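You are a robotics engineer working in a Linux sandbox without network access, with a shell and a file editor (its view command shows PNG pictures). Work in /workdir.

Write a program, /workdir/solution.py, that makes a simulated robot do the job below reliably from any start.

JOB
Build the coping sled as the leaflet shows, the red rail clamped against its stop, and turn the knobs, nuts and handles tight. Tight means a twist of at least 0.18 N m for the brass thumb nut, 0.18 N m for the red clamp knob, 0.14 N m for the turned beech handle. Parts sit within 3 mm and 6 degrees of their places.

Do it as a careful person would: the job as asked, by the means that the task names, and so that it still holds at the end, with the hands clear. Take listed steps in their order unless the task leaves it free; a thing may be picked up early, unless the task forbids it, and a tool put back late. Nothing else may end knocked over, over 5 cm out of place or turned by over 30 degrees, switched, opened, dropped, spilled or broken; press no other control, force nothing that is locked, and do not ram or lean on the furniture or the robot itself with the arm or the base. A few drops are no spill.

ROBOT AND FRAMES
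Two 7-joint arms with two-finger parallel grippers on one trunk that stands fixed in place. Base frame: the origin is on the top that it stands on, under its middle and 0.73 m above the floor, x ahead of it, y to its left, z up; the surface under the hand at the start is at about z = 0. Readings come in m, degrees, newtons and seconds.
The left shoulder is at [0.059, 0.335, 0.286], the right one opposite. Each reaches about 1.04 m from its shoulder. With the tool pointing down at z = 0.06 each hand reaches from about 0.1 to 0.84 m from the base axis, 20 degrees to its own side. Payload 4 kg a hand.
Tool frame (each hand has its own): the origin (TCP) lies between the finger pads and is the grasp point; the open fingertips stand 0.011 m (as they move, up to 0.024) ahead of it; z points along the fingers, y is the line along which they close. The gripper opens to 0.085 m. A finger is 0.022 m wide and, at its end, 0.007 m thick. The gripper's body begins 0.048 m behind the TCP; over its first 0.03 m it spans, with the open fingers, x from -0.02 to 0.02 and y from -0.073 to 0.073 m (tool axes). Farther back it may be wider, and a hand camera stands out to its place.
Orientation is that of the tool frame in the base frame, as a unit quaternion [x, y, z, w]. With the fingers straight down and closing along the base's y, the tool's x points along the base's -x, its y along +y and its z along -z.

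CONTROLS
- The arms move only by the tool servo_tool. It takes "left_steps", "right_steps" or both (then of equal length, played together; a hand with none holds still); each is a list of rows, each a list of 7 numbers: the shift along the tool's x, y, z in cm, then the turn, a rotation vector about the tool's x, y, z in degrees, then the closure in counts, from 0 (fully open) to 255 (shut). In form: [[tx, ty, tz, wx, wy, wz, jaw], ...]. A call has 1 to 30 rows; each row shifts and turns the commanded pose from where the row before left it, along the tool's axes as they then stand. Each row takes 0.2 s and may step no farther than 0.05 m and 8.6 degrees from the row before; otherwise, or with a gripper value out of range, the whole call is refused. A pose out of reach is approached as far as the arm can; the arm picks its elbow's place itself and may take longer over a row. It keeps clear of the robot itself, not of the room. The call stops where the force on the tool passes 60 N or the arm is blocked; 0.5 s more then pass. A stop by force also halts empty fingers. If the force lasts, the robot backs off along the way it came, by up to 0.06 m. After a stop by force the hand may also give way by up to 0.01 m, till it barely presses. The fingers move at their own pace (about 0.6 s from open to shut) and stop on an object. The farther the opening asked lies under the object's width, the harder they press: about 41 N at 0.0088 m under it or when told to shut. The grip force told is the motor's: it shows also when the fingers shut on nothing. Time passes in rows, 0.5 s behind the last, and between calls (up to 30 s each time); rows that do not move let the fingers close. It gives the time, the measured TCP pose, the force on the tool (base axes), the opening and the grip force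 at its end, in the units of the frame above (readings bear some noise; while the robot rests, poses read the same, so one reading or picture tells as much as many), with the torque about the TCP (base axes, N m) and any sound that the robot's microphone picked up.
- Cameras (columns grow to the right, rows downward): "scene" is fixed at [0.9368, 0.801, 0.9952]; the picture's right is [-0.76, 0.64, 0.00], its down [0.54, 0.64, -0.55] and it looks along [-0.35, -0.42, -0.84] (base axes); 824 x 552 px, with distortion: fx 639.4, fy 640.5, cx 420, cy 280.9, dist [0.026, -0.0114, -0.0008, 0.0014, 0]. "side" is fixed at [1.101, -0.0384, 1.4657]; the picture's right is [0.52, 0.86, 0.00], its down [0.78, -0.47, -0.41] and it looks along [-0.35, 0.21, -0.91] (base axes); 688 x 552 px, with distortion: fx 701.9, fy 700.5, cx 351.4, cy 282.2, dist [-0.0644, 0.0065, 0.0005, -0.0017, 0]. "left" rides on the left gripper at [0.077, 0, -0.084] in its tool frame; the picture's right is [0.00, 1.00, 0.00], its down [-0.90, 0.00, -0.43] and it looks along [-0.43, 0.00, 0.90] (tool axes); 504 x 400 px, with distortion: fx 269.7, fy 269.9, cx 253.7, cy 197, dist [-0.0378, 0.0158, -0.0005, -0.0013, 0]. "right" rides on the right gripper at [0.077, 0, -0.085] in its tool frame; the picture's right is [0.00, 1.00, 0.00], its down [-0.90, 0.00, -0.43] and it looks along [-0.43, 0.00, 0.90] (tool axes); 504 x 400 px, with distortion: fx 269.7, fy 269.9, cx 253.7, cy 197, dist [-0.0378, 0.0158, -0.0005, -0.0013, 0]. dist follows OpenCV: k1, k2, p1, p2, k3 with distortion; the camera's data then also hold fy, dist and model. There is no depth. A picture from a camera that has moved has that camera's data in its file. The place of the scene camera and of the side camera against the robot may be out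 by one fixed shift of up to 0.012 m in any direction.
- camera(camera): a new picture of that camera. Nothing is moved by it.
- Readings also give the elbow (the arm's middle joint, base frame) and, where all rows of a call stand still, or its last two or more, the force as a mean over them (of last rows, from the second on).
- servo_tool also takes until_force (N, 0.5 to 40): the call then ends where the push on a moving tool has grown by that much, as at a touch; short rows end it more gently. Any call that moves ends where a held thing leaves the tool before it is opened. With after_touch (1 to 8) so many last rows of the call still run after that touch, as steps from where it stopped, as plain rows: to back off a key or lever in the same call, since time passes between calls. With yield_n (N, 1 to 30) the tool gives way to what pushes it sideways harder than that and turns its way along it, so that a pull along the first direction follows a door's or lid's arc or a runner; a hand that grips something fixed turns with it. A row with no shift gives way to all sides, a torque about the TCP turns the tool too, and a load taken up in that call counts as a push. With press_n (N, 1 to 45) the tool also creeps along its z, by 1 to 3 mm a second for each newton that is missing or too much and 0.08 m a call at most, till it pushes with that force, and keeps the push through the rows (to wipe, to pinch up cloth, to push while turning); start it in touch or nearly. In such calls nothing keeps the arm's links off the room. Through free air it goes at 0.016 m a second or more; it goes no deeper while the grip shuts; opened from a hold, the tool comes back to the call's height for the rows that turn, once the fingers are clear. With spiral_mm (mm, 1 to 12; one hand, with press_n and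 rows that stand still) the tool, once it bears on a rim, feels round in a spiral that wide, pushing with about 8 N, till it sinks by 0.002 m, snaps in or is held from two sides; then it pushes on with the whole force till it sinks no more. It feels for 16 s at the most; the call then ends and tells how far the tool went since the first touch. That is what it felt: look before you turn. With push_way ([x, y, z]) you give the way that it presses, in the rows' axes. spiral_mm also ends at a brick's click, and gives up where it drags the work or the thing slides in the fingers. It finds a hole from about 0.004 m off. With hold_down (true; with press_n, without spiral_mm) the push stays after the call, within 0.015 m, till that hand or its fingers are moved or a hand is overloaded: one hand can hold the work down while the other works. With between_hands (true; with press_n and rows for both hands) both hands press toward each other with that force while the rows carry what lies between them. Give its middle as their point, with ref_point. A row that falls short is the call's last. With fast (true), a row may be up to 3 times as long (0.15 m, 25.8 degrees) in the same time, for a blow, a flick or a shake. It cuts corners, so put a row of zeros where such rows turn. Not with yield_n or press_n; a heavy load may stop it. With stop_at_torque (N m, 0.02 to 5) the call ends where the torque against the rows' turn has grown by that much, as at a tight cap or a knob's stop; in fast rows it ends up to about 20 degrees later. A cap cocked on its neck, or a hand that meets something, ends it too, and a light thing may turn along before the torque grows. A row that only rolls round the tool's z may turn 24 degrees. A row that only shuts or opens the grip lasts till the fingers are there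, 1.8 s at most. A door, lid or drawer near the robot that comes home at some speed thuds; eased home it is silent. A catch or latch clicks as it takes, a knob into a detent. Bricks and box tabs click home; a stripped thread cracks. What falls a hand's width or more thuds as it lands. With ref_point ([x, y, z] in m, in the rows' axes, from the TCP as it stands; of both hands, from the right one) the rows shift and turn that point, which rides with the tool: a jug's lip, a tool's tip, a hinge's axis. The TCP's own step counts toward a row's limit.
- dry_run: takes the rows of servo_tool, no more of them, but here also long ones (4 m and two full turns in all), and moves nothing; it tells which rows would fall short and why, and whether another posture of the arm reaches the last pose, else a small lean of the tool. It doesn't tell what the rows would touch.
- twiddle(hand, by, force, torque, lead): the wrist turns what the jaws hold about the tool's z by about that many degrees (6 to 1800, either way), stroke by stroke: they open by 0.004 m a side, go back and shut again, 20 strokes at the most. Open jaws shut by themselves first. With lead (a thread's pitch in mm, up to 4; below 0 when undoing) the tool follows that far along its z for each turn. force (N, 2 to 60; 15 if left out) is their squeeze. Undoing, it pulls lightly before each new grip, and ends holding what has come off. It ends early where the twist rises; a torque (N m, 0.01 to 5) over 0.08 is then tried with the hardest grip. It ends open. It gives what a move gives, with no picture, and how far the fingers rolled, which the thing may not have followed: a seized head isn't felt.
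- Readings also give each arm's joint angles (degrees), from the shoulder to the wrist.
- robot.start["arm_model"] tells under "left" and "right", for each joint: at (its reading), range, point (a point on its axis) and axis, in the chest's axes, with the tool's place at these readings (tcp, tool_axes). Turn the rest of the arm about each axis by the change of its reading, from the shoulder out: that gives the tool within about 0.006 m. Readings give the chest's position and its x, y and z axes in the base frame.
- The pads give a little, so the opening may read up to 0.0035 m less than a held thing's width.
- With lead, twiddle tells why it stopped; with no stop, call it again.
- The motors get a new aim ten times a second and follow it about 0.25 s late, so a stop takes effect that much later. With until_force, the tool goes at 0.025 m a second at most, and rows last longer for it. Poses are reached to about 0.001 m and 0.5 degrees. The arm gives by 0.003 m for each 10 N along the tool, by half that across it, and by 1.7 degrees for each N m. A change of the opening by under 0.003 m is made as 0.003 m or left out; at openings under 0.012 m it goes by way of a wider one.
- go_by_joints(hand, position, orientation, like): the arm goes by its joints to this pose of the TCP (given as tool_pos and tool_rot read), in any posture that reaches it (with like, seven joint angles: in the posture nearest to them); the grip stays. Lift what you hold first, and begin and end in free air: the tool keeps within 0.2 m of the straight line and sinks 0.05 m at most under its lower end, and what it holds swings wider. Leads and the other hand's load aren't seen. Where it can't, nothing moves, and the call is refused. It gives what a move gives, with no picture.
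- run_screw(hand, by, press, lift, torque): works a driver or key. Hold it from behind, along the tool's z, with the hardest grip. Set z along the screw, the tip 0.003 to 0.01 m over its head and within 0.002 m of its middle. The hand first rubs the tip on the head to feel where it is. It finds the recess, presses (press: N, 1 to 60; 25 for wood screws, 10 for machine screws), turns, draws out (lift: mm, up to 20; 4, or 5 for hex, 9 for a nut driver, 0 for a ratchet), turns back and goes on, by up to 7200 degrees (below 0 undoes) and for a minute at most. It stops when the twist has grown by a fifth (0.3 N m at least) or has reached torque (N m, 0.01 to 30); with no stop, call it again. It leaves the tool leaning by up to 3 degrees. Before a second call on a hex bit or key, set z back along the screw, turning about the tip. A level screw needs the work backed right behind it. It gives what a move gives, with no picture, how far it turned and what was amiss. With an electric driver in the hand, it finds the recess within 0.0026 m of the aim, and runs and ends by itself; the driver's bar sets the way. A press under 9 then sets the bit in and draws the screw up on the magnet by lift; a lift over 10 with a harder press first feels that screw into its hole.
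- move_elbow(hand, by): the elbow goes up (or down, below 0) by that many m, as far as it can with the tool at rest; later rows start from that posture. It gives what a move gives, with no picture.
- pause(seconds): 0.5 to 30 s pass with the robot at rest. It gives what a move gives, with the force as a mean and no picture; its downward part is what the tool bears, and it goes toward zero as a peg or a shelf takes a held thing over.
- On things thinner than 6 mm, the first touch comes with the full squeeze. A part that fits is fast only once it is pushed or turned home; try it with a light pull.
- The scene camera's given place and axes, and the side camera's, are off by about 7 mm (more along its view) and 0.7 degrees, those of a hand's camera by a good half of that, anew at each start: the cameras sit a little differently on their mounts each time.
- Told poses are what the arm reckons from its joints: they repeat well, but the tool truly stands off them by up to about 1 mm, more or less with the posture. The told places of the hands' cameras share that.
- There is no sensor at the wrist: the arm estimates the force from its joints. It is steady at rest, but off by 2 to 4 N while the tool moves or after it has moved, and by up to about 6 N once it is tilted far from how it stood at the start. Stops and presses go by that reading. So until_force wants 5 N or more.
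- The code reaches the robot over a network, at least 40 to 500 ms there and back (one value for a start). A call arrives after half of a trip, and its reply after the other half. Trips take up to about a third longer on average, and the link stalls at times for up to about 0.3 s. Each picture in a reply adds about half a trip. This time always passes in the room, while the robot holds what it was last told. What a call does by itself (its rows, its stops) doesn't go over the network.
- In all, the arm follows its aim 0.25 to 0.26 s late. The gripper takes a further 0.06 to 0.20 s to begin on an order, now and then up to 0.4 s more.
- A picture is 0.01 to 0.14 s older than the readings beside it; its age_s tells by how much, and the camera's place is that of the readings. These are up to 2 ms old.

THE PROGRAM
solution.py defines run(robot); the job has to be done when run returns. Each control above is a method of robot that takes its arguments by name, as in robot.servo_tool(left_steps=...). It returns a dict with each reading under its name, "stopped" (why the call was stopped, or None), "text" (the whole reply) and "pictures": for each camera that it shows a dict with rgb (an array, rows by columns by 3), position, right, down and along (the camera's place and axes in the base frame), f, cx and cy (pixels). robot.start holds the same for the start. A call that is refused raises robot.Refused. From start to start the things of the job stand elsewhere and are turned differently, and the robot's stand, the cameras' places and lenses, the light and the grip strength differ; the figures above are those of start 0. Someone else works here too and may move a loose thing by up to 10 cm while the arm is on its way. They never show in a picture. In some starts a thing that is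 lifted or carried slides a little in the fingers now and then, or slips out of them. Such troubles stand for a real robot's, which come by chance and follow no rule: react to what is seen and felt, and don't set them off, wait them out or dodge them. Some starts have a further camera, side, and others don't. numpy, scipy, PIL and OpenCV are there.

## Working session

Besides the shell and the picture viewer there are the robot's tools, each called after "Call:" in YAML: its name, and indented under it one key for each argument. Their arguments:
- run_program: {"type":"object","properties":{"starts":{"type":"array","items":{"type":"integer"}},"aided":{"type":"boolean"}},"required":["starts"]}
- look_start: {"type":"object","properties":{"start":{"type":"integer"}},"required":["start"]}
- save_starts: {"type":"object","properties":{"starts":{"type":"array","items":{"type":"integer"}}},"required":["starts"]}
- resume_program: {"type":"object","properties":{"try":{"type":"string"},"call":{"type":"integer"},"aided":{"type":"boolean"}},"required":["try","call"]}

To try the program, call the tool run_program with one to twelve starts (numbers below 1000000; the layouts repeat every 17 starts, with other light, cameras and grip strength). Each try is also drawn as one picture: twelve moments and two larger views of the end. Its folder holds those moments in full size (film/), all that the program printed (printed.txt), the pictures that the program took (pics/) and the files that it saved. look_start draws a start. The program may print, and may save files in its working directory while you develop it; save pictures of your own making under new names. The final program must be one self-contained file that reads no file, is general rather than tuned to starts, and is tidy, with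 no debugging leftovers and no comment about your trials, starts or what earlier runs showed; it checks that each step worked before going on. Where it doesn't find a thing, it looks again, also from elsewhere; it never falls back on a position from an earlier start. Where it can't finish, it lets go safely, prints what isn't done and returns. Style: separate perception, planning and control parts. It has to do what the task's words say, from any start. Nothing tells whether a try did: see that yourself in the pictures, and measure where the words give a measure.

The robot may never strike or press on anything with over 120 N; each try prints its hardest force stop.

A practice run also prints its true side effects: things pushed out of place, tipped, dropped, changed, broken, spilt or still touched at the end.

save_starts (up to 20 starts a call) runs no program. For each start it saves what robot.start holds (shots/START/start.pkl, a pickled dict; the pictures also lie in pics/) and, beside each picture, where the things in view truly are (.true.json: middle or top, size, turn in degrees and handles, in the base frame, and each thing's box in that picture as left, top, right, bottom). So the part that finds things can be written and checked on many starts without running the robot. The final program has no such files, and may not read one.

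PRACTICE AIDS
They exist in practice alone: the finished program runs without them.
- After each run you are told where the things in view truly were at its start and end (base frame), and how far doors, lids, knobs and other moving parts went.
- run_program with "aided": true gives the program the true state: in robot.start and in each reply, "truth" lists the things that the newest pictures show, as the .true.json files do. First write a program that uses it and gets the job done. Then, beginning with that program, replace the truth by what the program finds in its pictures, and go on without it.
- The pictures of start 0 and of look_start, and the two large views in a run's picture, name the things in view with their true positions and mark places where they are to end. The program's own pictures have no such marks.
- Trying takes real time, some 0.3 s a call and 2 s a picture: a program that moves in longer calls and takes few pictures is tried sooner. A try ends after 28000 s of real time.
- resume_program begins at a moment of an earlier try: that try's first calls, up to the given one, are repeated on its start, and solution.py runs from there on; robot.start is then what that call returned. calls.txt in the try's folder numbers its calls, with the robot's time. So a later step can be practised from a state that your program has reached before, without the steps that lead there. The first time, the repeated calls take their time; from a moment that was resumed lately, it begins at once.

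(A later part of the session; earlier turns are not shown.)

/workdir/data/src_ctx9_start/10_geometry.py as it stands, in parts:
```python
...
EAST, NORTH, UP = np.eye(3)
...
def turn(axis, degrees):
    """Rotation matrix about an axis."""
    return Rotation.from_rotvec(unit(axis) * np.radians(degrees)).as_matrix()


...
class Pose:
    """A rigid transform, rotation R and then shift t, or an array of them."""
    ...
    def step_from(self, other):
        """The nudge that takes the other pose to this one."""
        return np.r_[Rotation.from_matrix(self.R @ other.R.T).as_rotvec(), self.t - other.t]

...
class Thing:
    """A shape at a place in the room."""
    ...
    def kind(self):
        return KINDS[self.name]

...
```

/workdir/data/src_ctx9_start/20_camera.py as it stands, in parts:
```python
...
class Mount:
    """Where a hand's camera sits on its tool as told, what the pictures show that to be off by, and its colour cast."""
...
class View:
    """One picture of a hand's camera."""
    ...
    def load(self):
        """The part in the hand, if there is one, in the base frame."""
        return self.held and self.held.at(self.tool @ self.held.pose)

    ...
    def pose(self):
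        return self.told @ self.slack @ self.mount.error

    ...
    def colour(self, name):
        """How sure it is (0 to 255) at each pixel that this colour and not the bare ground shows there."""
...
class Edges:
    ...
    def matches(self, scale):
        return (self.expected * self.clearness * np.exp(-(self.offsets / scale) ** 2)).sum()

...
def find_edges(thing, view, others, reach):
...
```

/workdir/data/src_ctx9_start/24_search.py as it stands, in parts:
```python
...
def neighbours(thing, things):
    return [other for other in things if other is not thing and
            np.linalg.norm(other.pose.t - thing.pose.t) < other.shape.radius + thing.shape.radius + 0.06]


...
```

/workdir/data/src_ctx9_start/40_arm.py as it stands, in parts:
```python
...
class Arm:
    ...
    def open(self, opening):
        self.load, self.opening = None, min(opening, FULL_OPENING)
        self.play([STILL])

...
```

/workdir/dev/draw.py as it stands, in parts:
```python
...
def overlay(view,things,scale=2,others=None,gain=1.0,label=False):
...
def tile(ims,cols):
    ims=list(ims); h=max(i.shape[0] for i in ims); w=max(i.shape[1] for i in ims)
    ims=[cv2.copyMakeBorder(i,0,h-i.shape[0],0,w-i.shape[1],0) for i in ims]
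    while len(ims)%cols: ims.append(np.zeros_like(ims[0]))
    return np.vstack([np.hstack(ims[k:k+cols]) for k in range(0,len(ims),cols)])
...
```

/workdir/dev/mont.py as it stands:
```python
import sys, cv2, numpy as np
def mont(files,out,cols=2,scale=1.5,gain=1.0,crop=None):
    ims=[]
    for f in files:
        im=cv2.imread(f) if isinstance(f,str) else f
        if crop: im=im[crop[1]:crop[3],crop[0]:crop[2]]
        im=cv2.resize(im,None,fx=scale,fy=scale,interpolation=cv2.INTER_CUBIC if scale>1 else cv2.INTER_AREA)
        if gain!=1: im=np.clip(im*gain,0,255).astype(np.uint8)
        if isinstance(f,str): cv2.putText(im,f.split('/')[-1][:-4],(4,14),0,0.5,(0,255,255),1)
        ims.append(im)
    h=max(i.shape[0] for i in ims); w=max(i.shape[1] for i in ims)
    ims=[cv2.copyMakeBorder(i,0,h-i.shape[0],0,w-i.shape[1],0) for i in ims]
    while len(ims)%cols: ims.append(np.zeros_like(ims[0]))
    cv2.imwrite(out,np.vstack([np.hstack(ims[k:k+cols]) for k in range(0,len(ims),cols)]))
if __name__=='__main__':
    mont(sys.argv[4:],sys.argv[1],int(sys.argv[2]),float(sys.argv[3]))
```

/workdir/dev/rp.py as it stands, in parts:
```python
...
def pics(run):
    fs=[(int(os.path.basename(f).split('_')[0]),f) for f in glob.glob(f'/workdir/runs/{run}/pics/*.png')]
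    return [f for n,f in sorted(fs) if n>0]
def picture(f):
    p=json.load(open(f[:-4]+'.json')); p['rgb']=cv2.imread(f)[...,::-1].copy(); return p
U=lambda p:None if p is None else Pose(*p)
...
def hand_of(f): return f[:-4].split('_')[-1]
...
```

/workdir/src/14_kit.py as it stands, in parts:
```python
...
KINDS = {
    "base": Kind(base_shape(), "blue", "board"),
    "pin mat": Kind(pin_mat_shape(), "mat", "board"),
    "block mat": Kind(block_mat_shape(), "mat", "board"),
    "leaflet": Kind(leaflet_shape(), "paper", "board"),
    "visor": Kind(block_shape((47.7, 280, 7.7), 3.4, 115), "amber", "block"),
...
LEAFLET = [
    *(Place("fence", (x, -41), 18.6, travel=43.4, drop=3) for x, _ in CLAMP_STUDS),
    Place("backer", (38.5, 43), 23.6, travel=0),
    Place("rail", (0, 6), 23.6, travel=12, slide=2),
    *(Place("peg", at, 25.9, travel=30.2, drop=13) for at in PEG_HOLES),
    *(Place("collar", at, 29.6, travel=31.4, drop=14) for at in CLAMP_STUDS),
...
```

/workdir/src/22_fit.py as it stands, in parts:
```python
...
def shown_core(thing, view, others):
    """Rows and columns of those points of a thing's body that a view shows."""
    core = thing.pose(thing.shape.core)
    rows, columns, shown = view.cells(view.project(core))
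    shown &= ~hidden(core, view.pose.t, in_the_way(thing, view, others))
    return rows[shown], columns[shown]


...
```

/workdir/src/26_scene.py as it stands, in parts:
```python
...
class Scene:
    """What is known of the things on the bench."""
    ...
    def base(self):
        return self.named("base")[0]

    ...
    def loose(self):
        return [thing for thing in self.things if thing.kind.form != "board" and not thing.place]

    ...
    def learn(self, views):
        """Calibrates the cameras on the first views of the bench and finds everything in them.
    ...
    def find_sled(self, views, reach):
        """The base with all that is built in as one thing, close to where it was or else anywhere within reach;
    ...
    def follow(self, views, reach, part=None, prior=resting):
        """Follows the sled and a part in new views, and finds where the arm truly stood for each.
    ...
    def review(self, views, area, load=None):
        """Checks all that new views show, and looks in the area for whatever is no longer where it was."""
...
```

View /workdir/runs/026_start53/film.png

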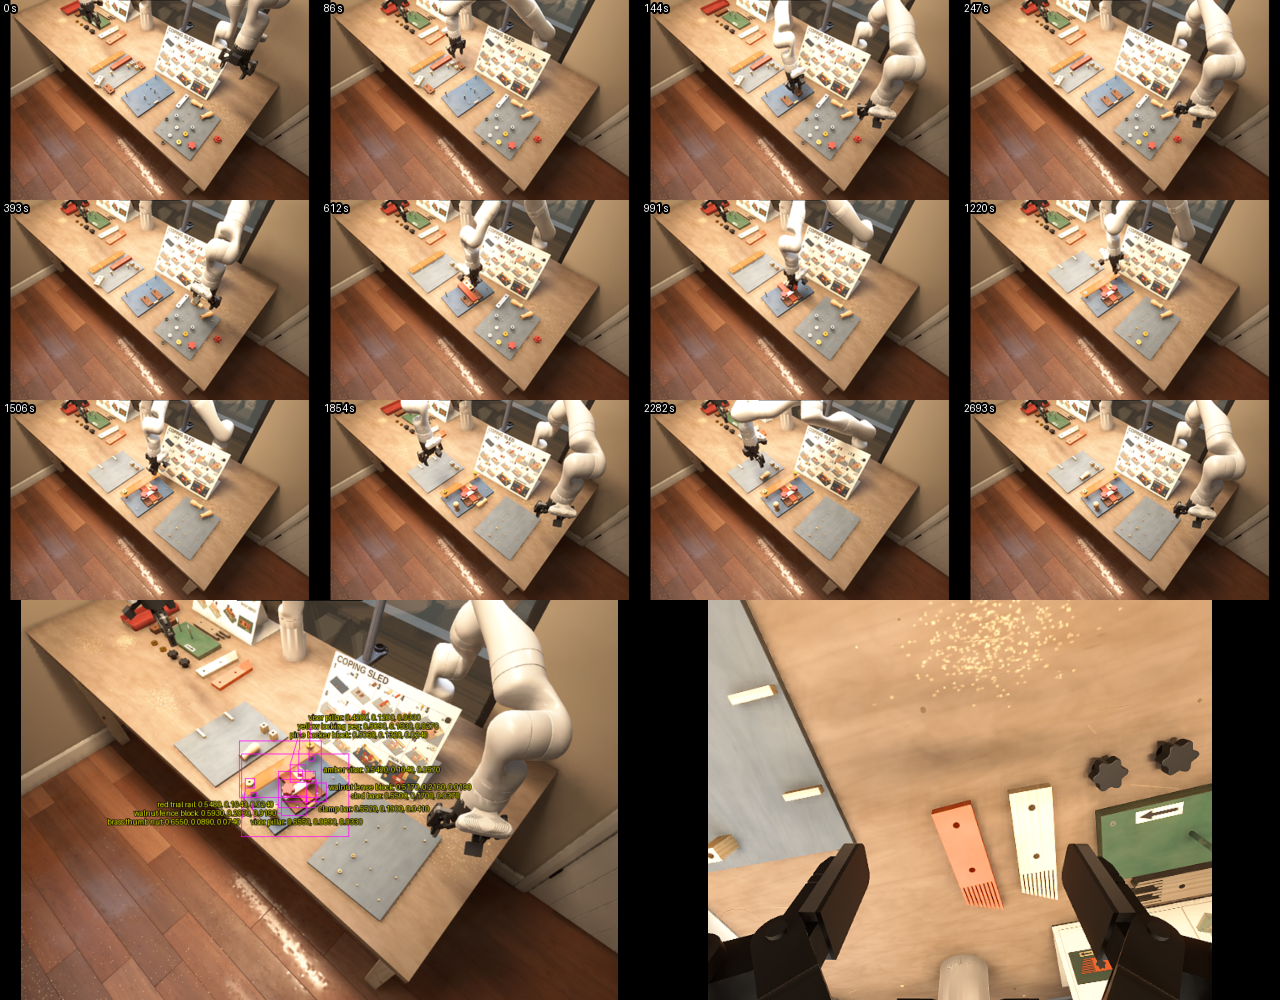

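```bash
cd /workdir; python3 dev/mont.py /tmp/m.png 4 0.95 runs/026_start53/pics/{1112,1119,1121,1123,1126,1128,1130,1133,1135,1137,1139,1141,1145,1147,1149,1151}_left.png
```

```text
(no output)
```

View /tmp/m.png

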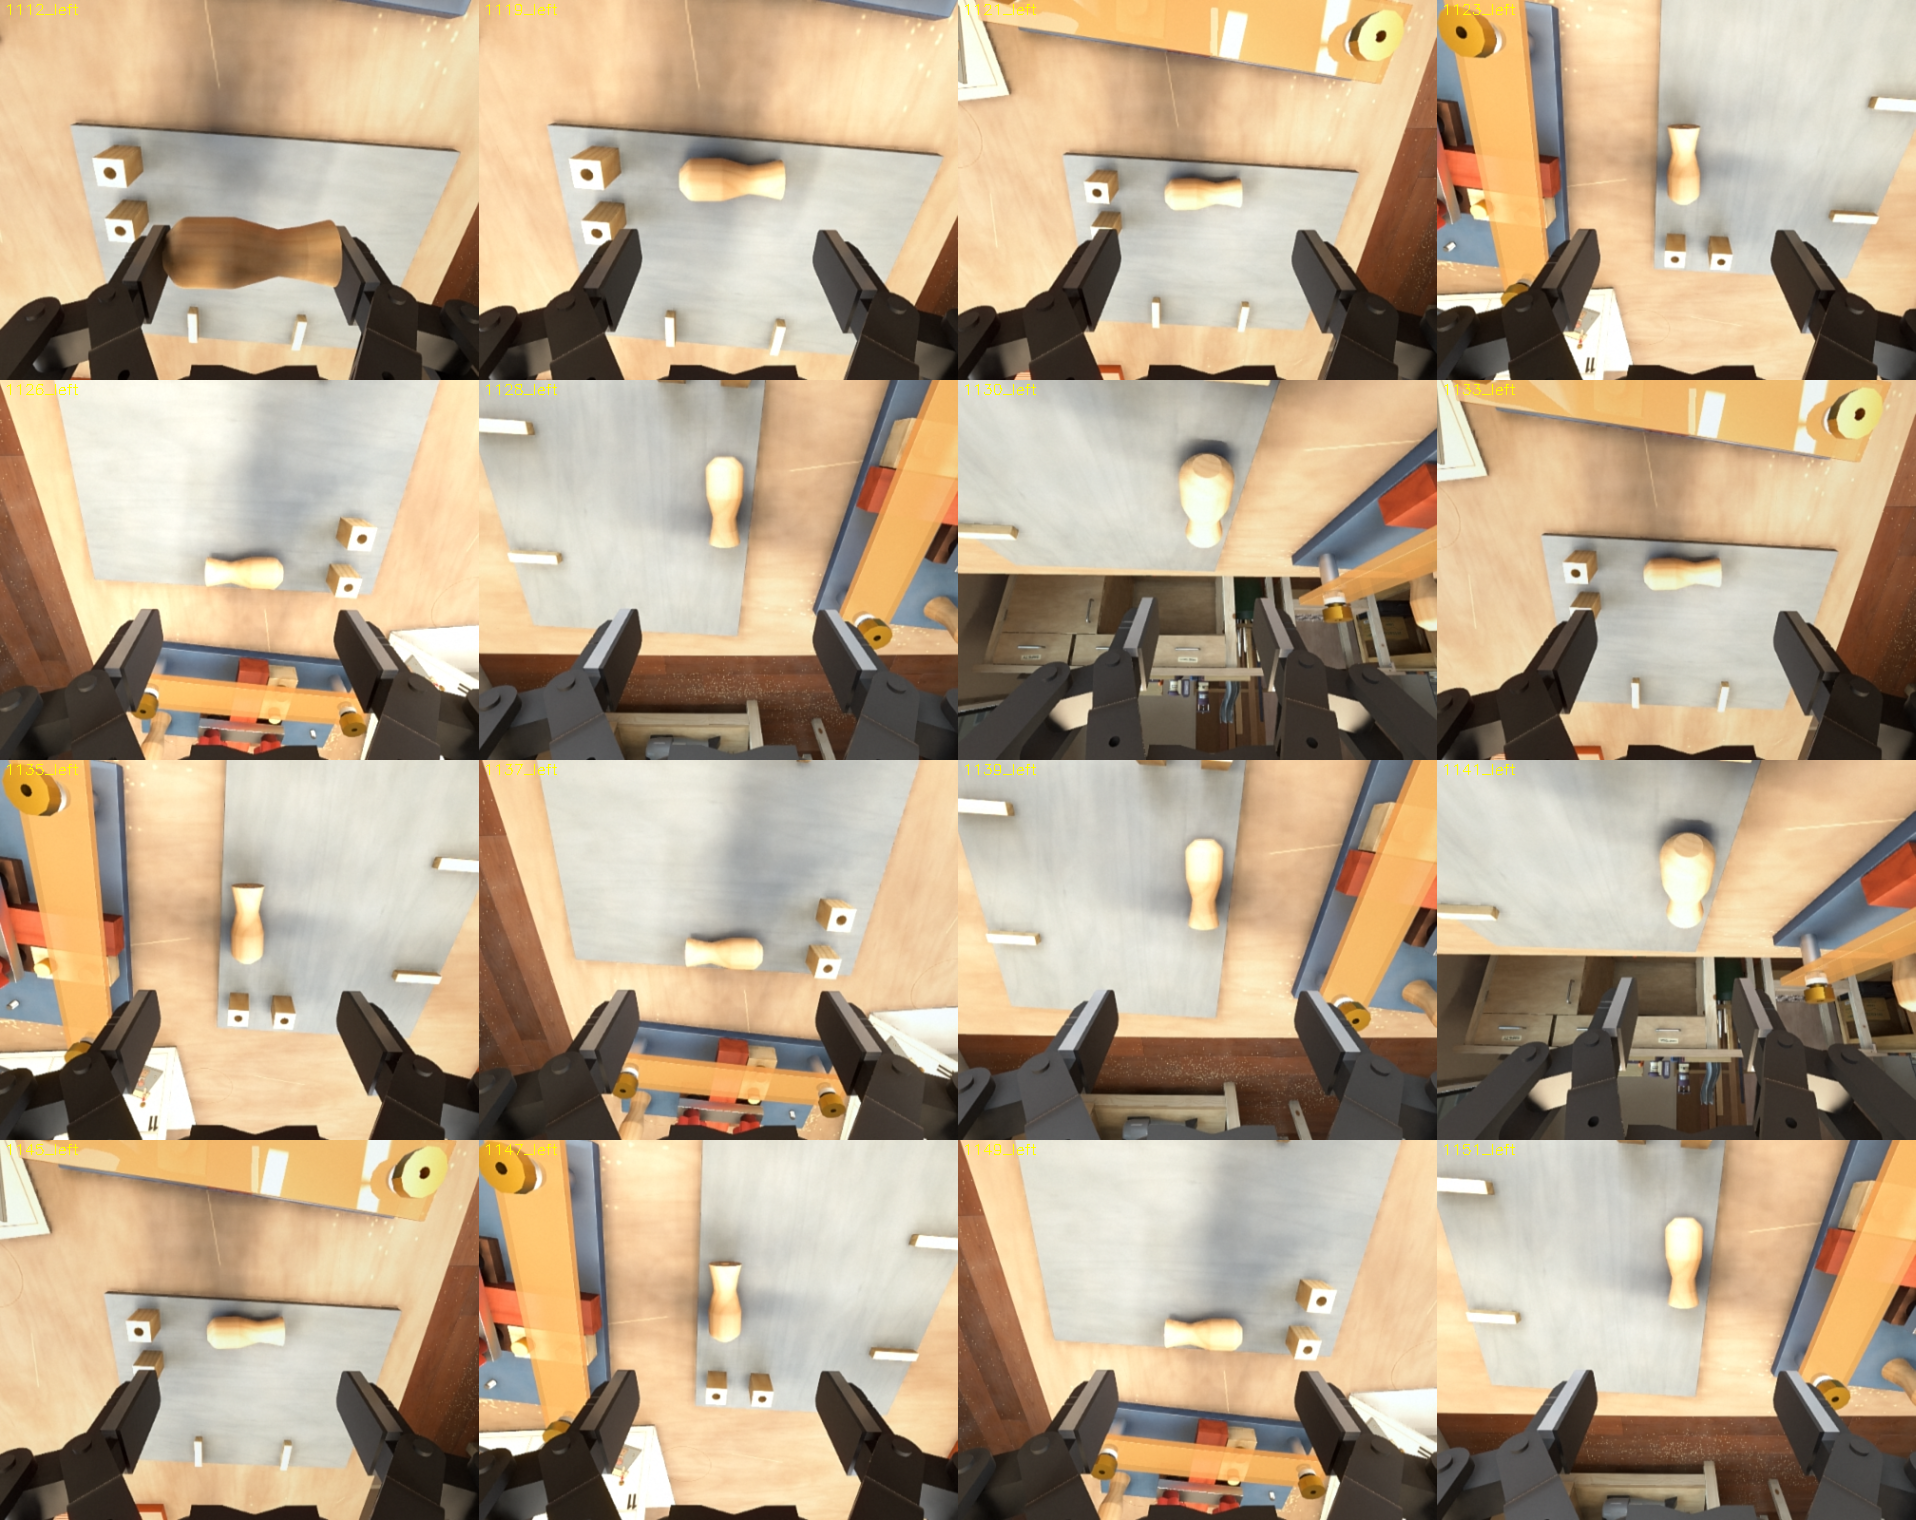

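```bash
cd /workdir/dev; export OMP_NUM_THREADS=1 OPENBLAS_NUM_THREADS=1; cat > r53.py <<'E'
from rp import *
run='026_start53'; P=pics(run); num=lambda f:int(os.path.basename(f).split('_')[0]); F={num(f):f for f in P}
st=pickle.load(open('/workdir/runs/019_start30/state00.pkl','rb'))
mounts={h:Mount(U(a[0])) for h,a in st['arms'].items()}
views=[View(picture(f),mounts[hand_of(f)],0.085,None) for f in P[:15]]
sc=Scene(); sc.learn(views)
print('cast',[m.cast for m in mounts.values()])
sc.things=[t for t in sc.things if t.kind.form=='board']
sc.base.pose=Pose(turn(UP,172),(0.55,0.17,0))
for p in LEAFLET[:19]: sc.things.append(Thing(p.name,KINDS[p.name].shape,sc.base.pose@p.pose,1,p.pose,p))
V=lambda n,w=0.085:View(picture(F[n]),mounts[hand_of(F[n])],w,None)
vs=[V(n) for n in (1121,1123,1126,1128)]
sc.review(vs,[(0.3,0.75),(-0.25,0.15)])
h=sc.loose[0]; print(h.name,h.pose.t,h.pose.tilt,h.score)
pickle.dump((h.pose.R,h.pose.t),open('/tmp/h53.pkl','wb'))
ims=[]
for n in (1130,1141):
    v=V(n,0.048); before=h.pose
    sled,others=sc.find_sled([v],0.04); print('sled',sled.score,sled.exposed)
    ok=sc.follow([v],0.04,h); print(n,ok,'handle',h.score,h.exposed,(h.pose.step_from(before)[3:]*1000).round(1))
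    e=find_edges(h,v,neighbours(h,sc.things),2); print(' edges',e.matches(1.15)/(e.expected.sum()+5),'colour',v.colour('beech')[shown_core(h,v,neighbours(h,sc.things))].mean()/255)
    ims.append(overlay(v,[h,sc.base]+sc.built+sc.mats,2,sc.things)); h.pose=before
cv2.imwrite('/tmp/m.png',tile(ims,2)[...,::-1])
E
python3 r53.py; sed -n '/^COLOURS/,/^class Mount/p' ../src/20_camera.py; sed -n '/def colour(/,/^    def /p' ../src/20_camera.py
```

```text
cast [(np.float64(0.013564872741699208), np.float64(0.06969551086425782)), (np.float64(0.04682188034057616), np.float64(0.07177404403686524))]
COLOURS = {
    "bench": ((0.20, 0.21, 0.0), (0.035, 0.03, 0.25)),
    "mat": ((0.0, 0.0, 0.0), (0.03, 0.025, 0.14)),
    "blue": ((-0.15, -0.17, 0.0), (0.06, 0.05, 0.4)),
    "paper": ((0.05, 0.13, 0.3), (0.035, 0.04, 0.35)),
    "amber": ((0.33, 0.54, 0.0), (0.04, 0.06, 0.3)),
    "orange": ((0.72, 0.38, -0.1), (0.1, 0.06, 0.4)),
    "walnut": ((0.38, 0.30, -0.25), (0.04, 0.04, 0.35)),
    "pine": ((0.13, 0.30, 0.45), (0.06, 0.06, 0.3)),
    "red": ((0.9, 0.1, -0.1), (0.22, 0.08, 0.4)),
    "beech": ((0.28, 0.40, 0.2), (0.05, 0.06, 0.3)),
    "brass": ((0.27, 0.95, -0.2), (0.09, 0.2, 0.6)),
    "yellow": ((0.22, 1.0, 0.3), (0.11, 0.35, 0.4)),
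    "white": ((0.02, 0.05, 0.6), (0.04, 0.04, 0.17)),
    "black": ((0.06, 0.05, -0.8), (0.05, 0.05, 0.3)),
    "metal": ((0.04, 0.04, 0.3), (0.05, 0.05, 0.45)),
}
GROUND_COLOURS = ("bench", "mat", "blue")
EDGE_DIRECTIONS = 8


@dataclass
class Mount:
    def colour(self, name):
        """How sure it is (0 to 255) at each pixel that this colour and not the bare ground shows there."""
        if name not in self.colour_maps:
            density = self.density(name)
            share = 2 * density / self.ground_density if name in GROUND_COLOURS else \
                density / (density + self.ground_density)
            self.colour_maps[name] = (255 * share).astype(np.uint8)
        return self.colour_maps[name]

    def edge_distances(self):Traceback (most recent call last):
  File "/workdir/dev/r53.py", line 14, in <module>
    h=sc.loose[0]; print(h.name,h.pose.t,h.pose.tilt,h.score)
      ~~~~~~~~^^^
IndexError: list index out of range
```

View /tmp/m.png

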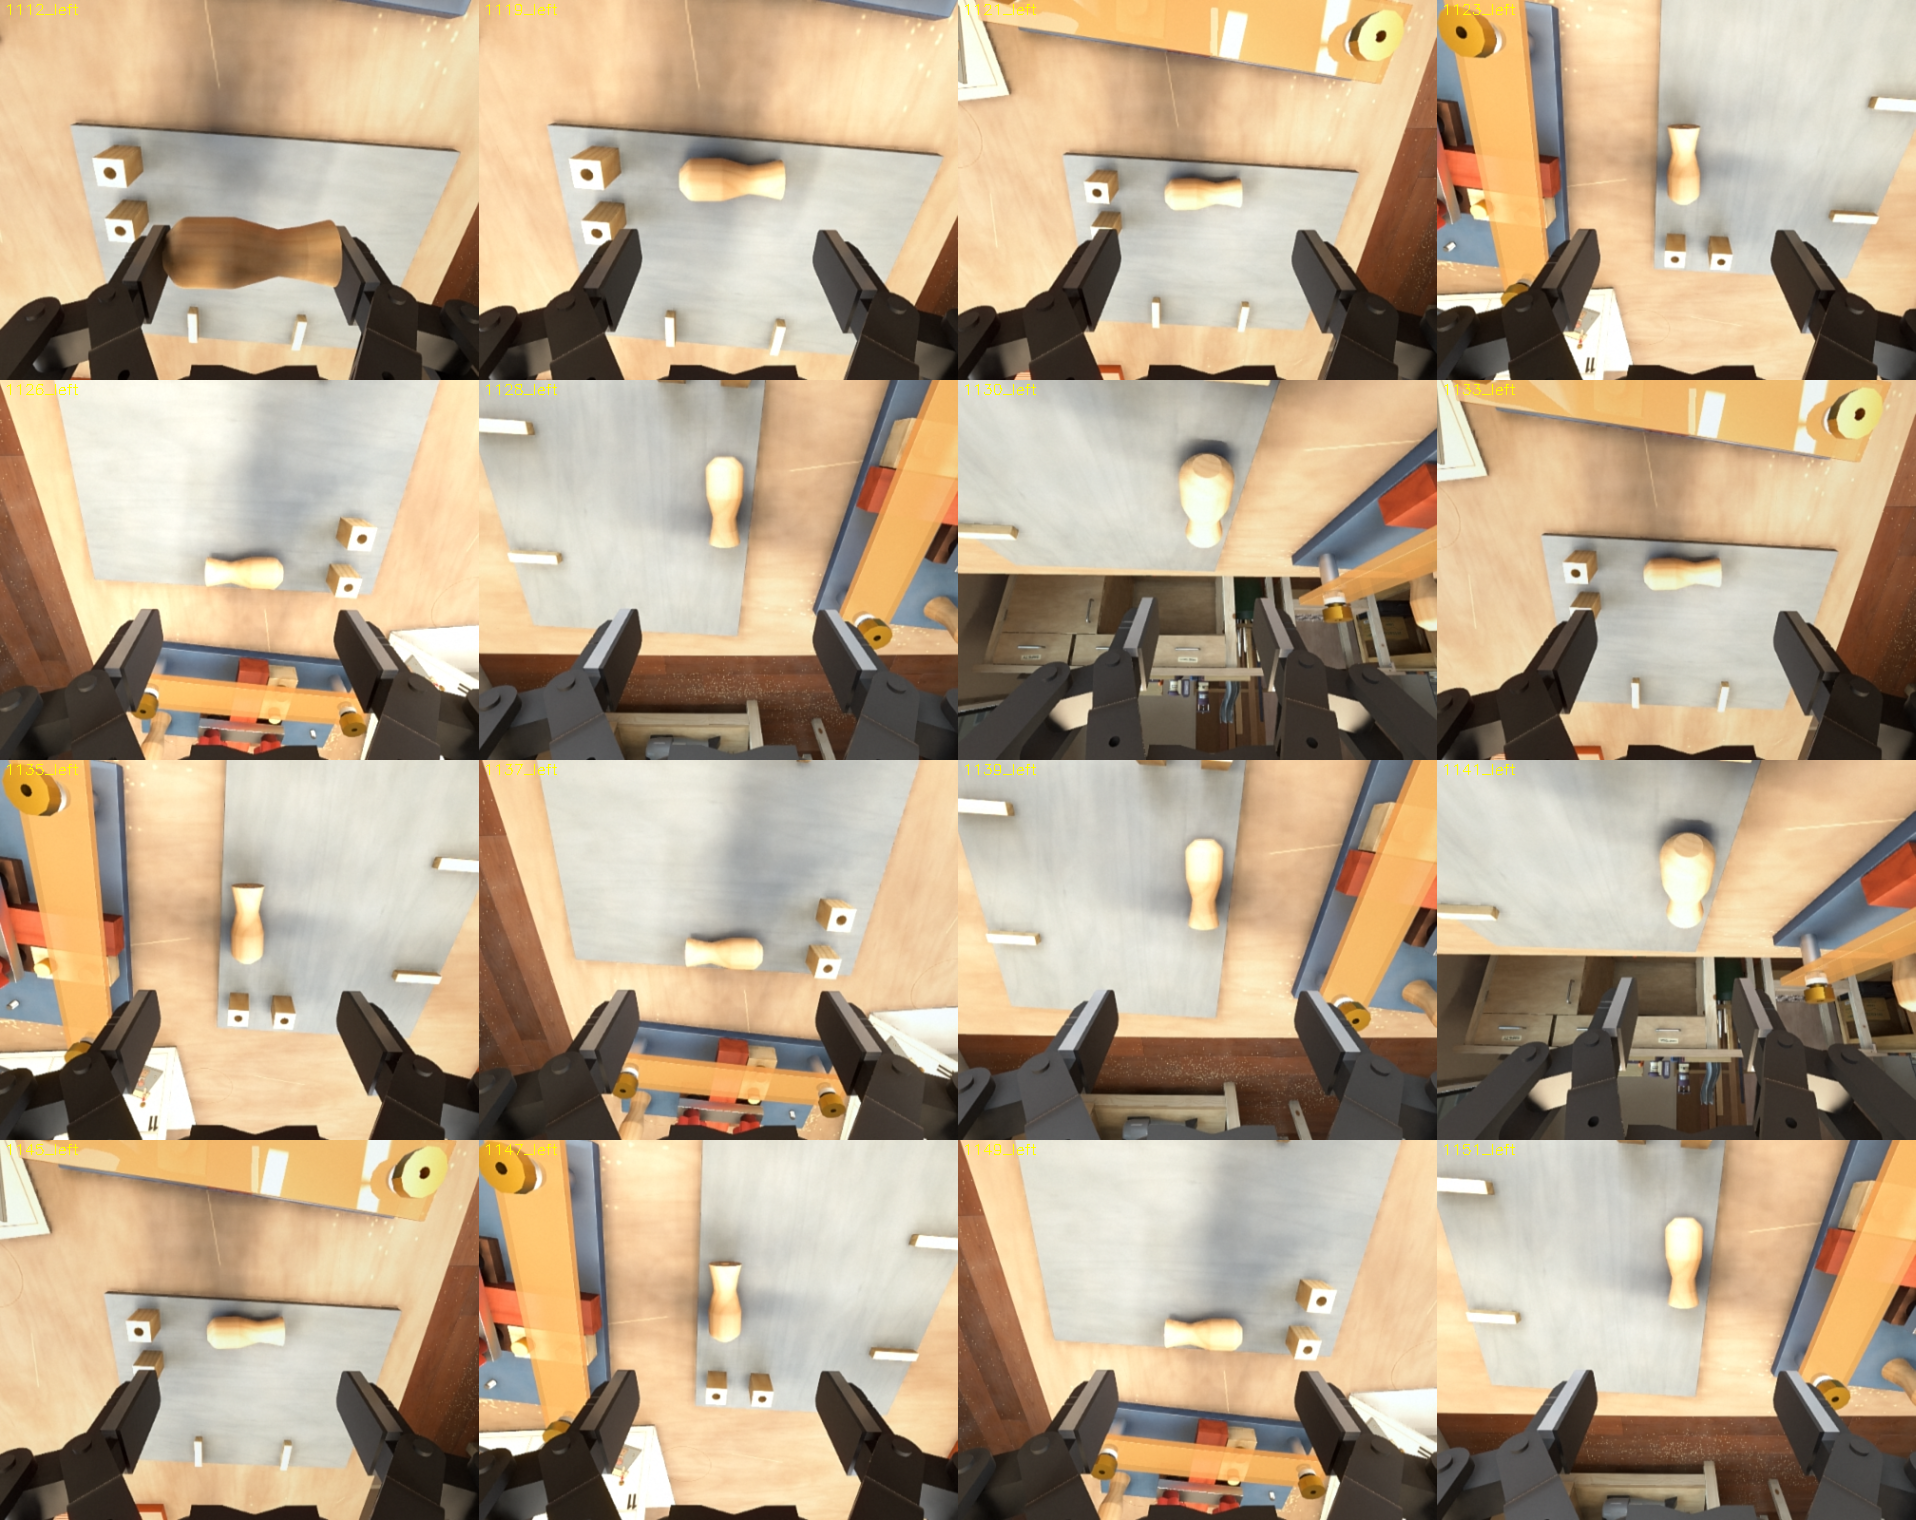

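```bash
cd /workdir; sed -n '1,175p' src/20_camera.py
```

```text
# ======================================================================================================================
# Perception
# ======================================================================================================================

# Each colour as the middle and the spread of log(R/G), log(G/B) and log brightness, with the mats' grey as zero.
COLOURS = {
    "bench": ((0.20, 0.21, 0.0), (0.035, 0.03, 0.25)),
    "mat": ((0.0, 0.0, 0.0), (0.03, 0.025, 0.14)),
    "blue": ((-0.15, -0.17, 0.0), (0.06, 0.05, 0.4)),
    "paper": ((0.05, 0.13, 0.3), (0.035, 0.04, 0.35)),
    "amber": ((0.33, 0.54, 0.0), (0.04, 0.06, 0.3)),
    "orange": ((0.72, 0.38, -0.1), (0.1, 0.06, 0.4)),
    "walnut": ((0.38, 0.30, -0.25), (0.04, 0.04, 0.35)),
    "pine": ((0.13, 0.30, 0.45), (0.06, 0.06, 0.3)),
    "red": ((0.9, 0.1, -0.1), (0.22, 0.08, 0.4)),
    "beech": ((0.28, 0.40, 0.2), (0.05, 0.06, 0.3)),
    "brass": ((0.27, 0.95, -0.2), (0.09, 0.2, 0.6)),
    "yellow": ((0.22, 1.0, 0.3), (0.11, 0.35, 0.4)),
    "white": ((0.02, 0.05, 0.6), (0.04, 0.04, 0.17)),
    "black": ((0.06, 0.05, -0.8), (0.05, 0.05, 0.3)),
    "metal": ((0.04, 0.04, 0.3), (0.05, 0.05, 0.45)),
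}
GROUND_COLOURS = ("bench", "mat", "blue")
EDGE_DIRECTIONS = 8


@dataclass
class Mount:
    """Where a hand's camera sits on its tool as told, what the pictures show that to be off by, and its colour cast."""
    told: Pose
    error: Pose = Pose()
    cast: tuple = (0.0, 0.0)


def camera_pose(picture):
    left, _, right = np.linalg.svd(np.array([picture[key] for key in ("right", "down", "along")], float).T)
    return Pose(left @ right, picture["position"])


class View:
    """One picture of a hand's camera."""

    def __init__(self, picture, mount, width, held=None):
        self.smooth = cv2.GaussianBlur(np.asarray(picture["rgb"], np.float32), (0, 0), 0.6)
        self.size = self.smooth.shape[:2]
        self.focal = np.array([picture["f"], picture.get("fy", picture["f"])])
        self.middle = np.array([picture["cx"], picture["cy"]])
        self.distortion = np.array(picture.get("dist", np.zeros(5)), float)
        self.told, self.mount, self.width, self.held = camera_pose(picture), mount, width, held
        self.slack = Pose()  # how far the arm stood off its told pose for this picture
        self.colour_maps = {}

    @property
    def tool(self):
        return self.told @ self.slack @ self.mount.told.inverse()

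    @property
    def fingers(self):
        return Thing("fingers", finger_shape(self.width), self.tool)

    @property
    def load(self):
        """The part in the hand, if there is one, in the base frame."""
        return self.held and self.held.at(self.tool @ self.held.pose)

    @property
    def pose(self):
        return self.told @ self.slack @ self.mount.error

    def pixels(self, local):
        """Pixel positions of points given in the camera's frame."""
        depth = np.maximum(local[..., 2], 1e-3)
        x, y = (local[..., 0] / depth).clip(-2, 2), (local[..., 1] / depth).clip(-2, 2)
        k1, k2, p1, p2, k3 = self.distortion[:5]
        r2 = x * x + y * y
        gain = 1 + r2 * (k1 + r2 * (k2 + r2 * k3))
        bent = np.stack([x * gain + 2 * p1 * x * y + p2 * (r2 + 2 * x * x),
                         y * gain + 2 * p2 * x * y + p1 * (r2 + 2 * y * y)], -1)
        return bent * self.focal + self.middle

    def project(self, points):
        return self.pixels(self.pose.local(points))

    def inside(self, pixels, margin):
        return ((pixels >= margin) & (pixels <= np.array(self.size[::-1]) - 1 - margin)).all(-1)

    def sample(self, image, pixels):
        pixels = pixels.astype(np.float32)
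        return cv2.remap(image, pixels[..., 0], pixels[..., 1], cv2.INTER_LINEAR, borderMode=cv2.BORDER_REPLICATE)

    def nearest_edges(self, pixels, normals, reach):
        """Along each normal: the offset (px) to the clearest edge nearby and how clear it is (0 to 1)."""
        steps = np.arange(-reach - 1.0, reach + 1.1, 0.5)
        line = pixels[:, None] + steps[:, None] * normals[:, None]
        aside = normals[:, None, ::-1] * (1, -1)
        before, here, after = (self.sample(self.smooth, line + k * aside) for k in (-1, 0, 1))
        profile = (before + here + after) / 3
        slope = np.linalg.norm(profile[:, 2:] - profile[:, :-2], axis=-1)
        along = np.linalg.norm(after - before, axis=-1)[:, 2:-2] / 2
        peak, floor = slope[:, 1:-1], 4 + 0.04 * profile[:, 2:-2].mean(-1)
        clearness = peak ** 2 / (peak ** 2 + floor ** 2 + 2 * along ** 2)
        is_peak = (peak >= slope[:, :-2]) & (peak > slope[:, 2:])
        merit = is_peak * clearness * peak ** 0.3 * np.exp(-(steps[2:-2] / reach) ** 2)
        rows, best = np.arange(len(pixels)), merit.argmax(1)
        low, top, high = (slope[rows, best + k] for k in range(3))
        offset = steps[best + 2] + (0.25 * (low - high) / np.minimum(low - 2 * top + high, -1e-6)).clip(-0.5, 0.5)
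        return offset, clearness[rows, best] * is_peak[rows, best]

    def cells(self, pixels):
        """Row and column of each pixel, and whether the picture shows the room there."""
        rows = (pixels[..., 1] + 0.5).clip(0, self.size[0] - 1).astype(np.int32)
        columns = (pixels[..., 0] + 0.5).clip(0, self.size[1] - 1).astype(np.int32)
        return rows, columns, self.inside(pixels, 1) & ~self.blind[rows, columns]

    def silhouette(self, pose, solids, margin):
        """The pixels that solids at a pose cover."""
        mask = np.zeros(self.size, np.uint8)
        placed = self.pose.inverse() @ pose
        for solid in solids:
            points = placed(solid.corners)
            if solid.radius > 0.06 or points[:, 2].min() < 0.01:
                points = np.linspace(points[:, None], points[None], 16).reshape(-1, 3)
                points = points[(np.abs(points[:, :2]).max(1) < 1.9 * points[:, 2])]
            if len(points) > 2:
                cv2.fillConvexPoly(mask, cv2.convexHull(self.pixels(points).round().astype(np.int32)), 1)
        return cv2.dilate(mask, np.ones((2 * margin + 1,) * 2, np.uint8)) > 0

    def blind(self):
        """The pixels that the hand itself covers."""
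        return self.silhouette(self.tool, self.fingers.shape.solids, 3)

    def tints(self):
        """Log(R/G), log(G/B) and the log brightness against the surroundings, at each pixel."""
        logs = np.log(self.smooth + 8)
        light = logs.mean(-1)
        coarse = np.where(self.blind, np.median(light[~self.blind]), light)[::4, ::4]
        around = cv2.resize(cv2.medianBlur((coarse * 45).astype(np.uint8), 25), self.size[::-1]) / np.float32(45)
        return np.dstack([logs[..., 0] - logs[..., 1], logs[..., 1] - logs[..., 2], light - around])

    def density(self, colour):
        middle, spread = np.float32(COLOURS[colour])
        miss = (((self.tints - middle - np.float32([*self.mount.cast, 0])) / spread) ** 2).sum(-1)
        return (1 + miss / 6) ** -4.5 / spread.prod()

    def ground_density(self):
        return 2 * sum(self.density(colour) for colour in GROUND_COLOURS) + 3

    def colour(self, name):
        """How sure it is (0 to 255) at each pixel that this colour and not the bare ground shows there."""
        if name not in self.colour_maps:
            density = self.density(name)
            share = 2 * density / self.ground_density if name in GROUND_COLOURS else \
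                density / (density + self.ground_density)
            self.colour_maps[name] = (255 * share).astype(np.uint8)
        return self.colour_maps[name]

    def edge_distances(self):
        """For each of several directions: how far (in quarter pixels) each pixel lies from an edge that runs so."""
        roots = cv2.GaussianBlur(np.sqrt(self.smooth + 4), (0, 0), 0.7)
        across, down = cv2.Sobel(roots, -1, 1, 0), cv2.Sobel(roots, -1, 0, 1)
        channel = (across ** 2 + down ** 2).argmax(-1)[..., None]
        across, down = (np.take_along_axis(slope, channel, -1)[..., 0] * 200 for slope in (across, down))
        low = max(2.2 * np.median(np.hypot(across, down)), 110)
        edges = cv2.Canny(across.astype(np.int16), down.astype(np.int16), low, 1.8 * low, L2gradient=True) > 0
        direction = (np.arctan2(down, across) / np.pi + 0.5) * EDGE_DIRECTIONS
        maps = []
        for k in range(EDGE_DIRECTIONS):
            alike = np.abs((direction - k + EDGE_DIRECTIONS / 2) % EDGE_DIRECTIONS - EDGE_DIRECTIONS / 2) < 0.95
            maps.append(cv2.distanceTransform((~(edges & alike)).astype(np.uint8), cv2.DIST_L2, 3))
```

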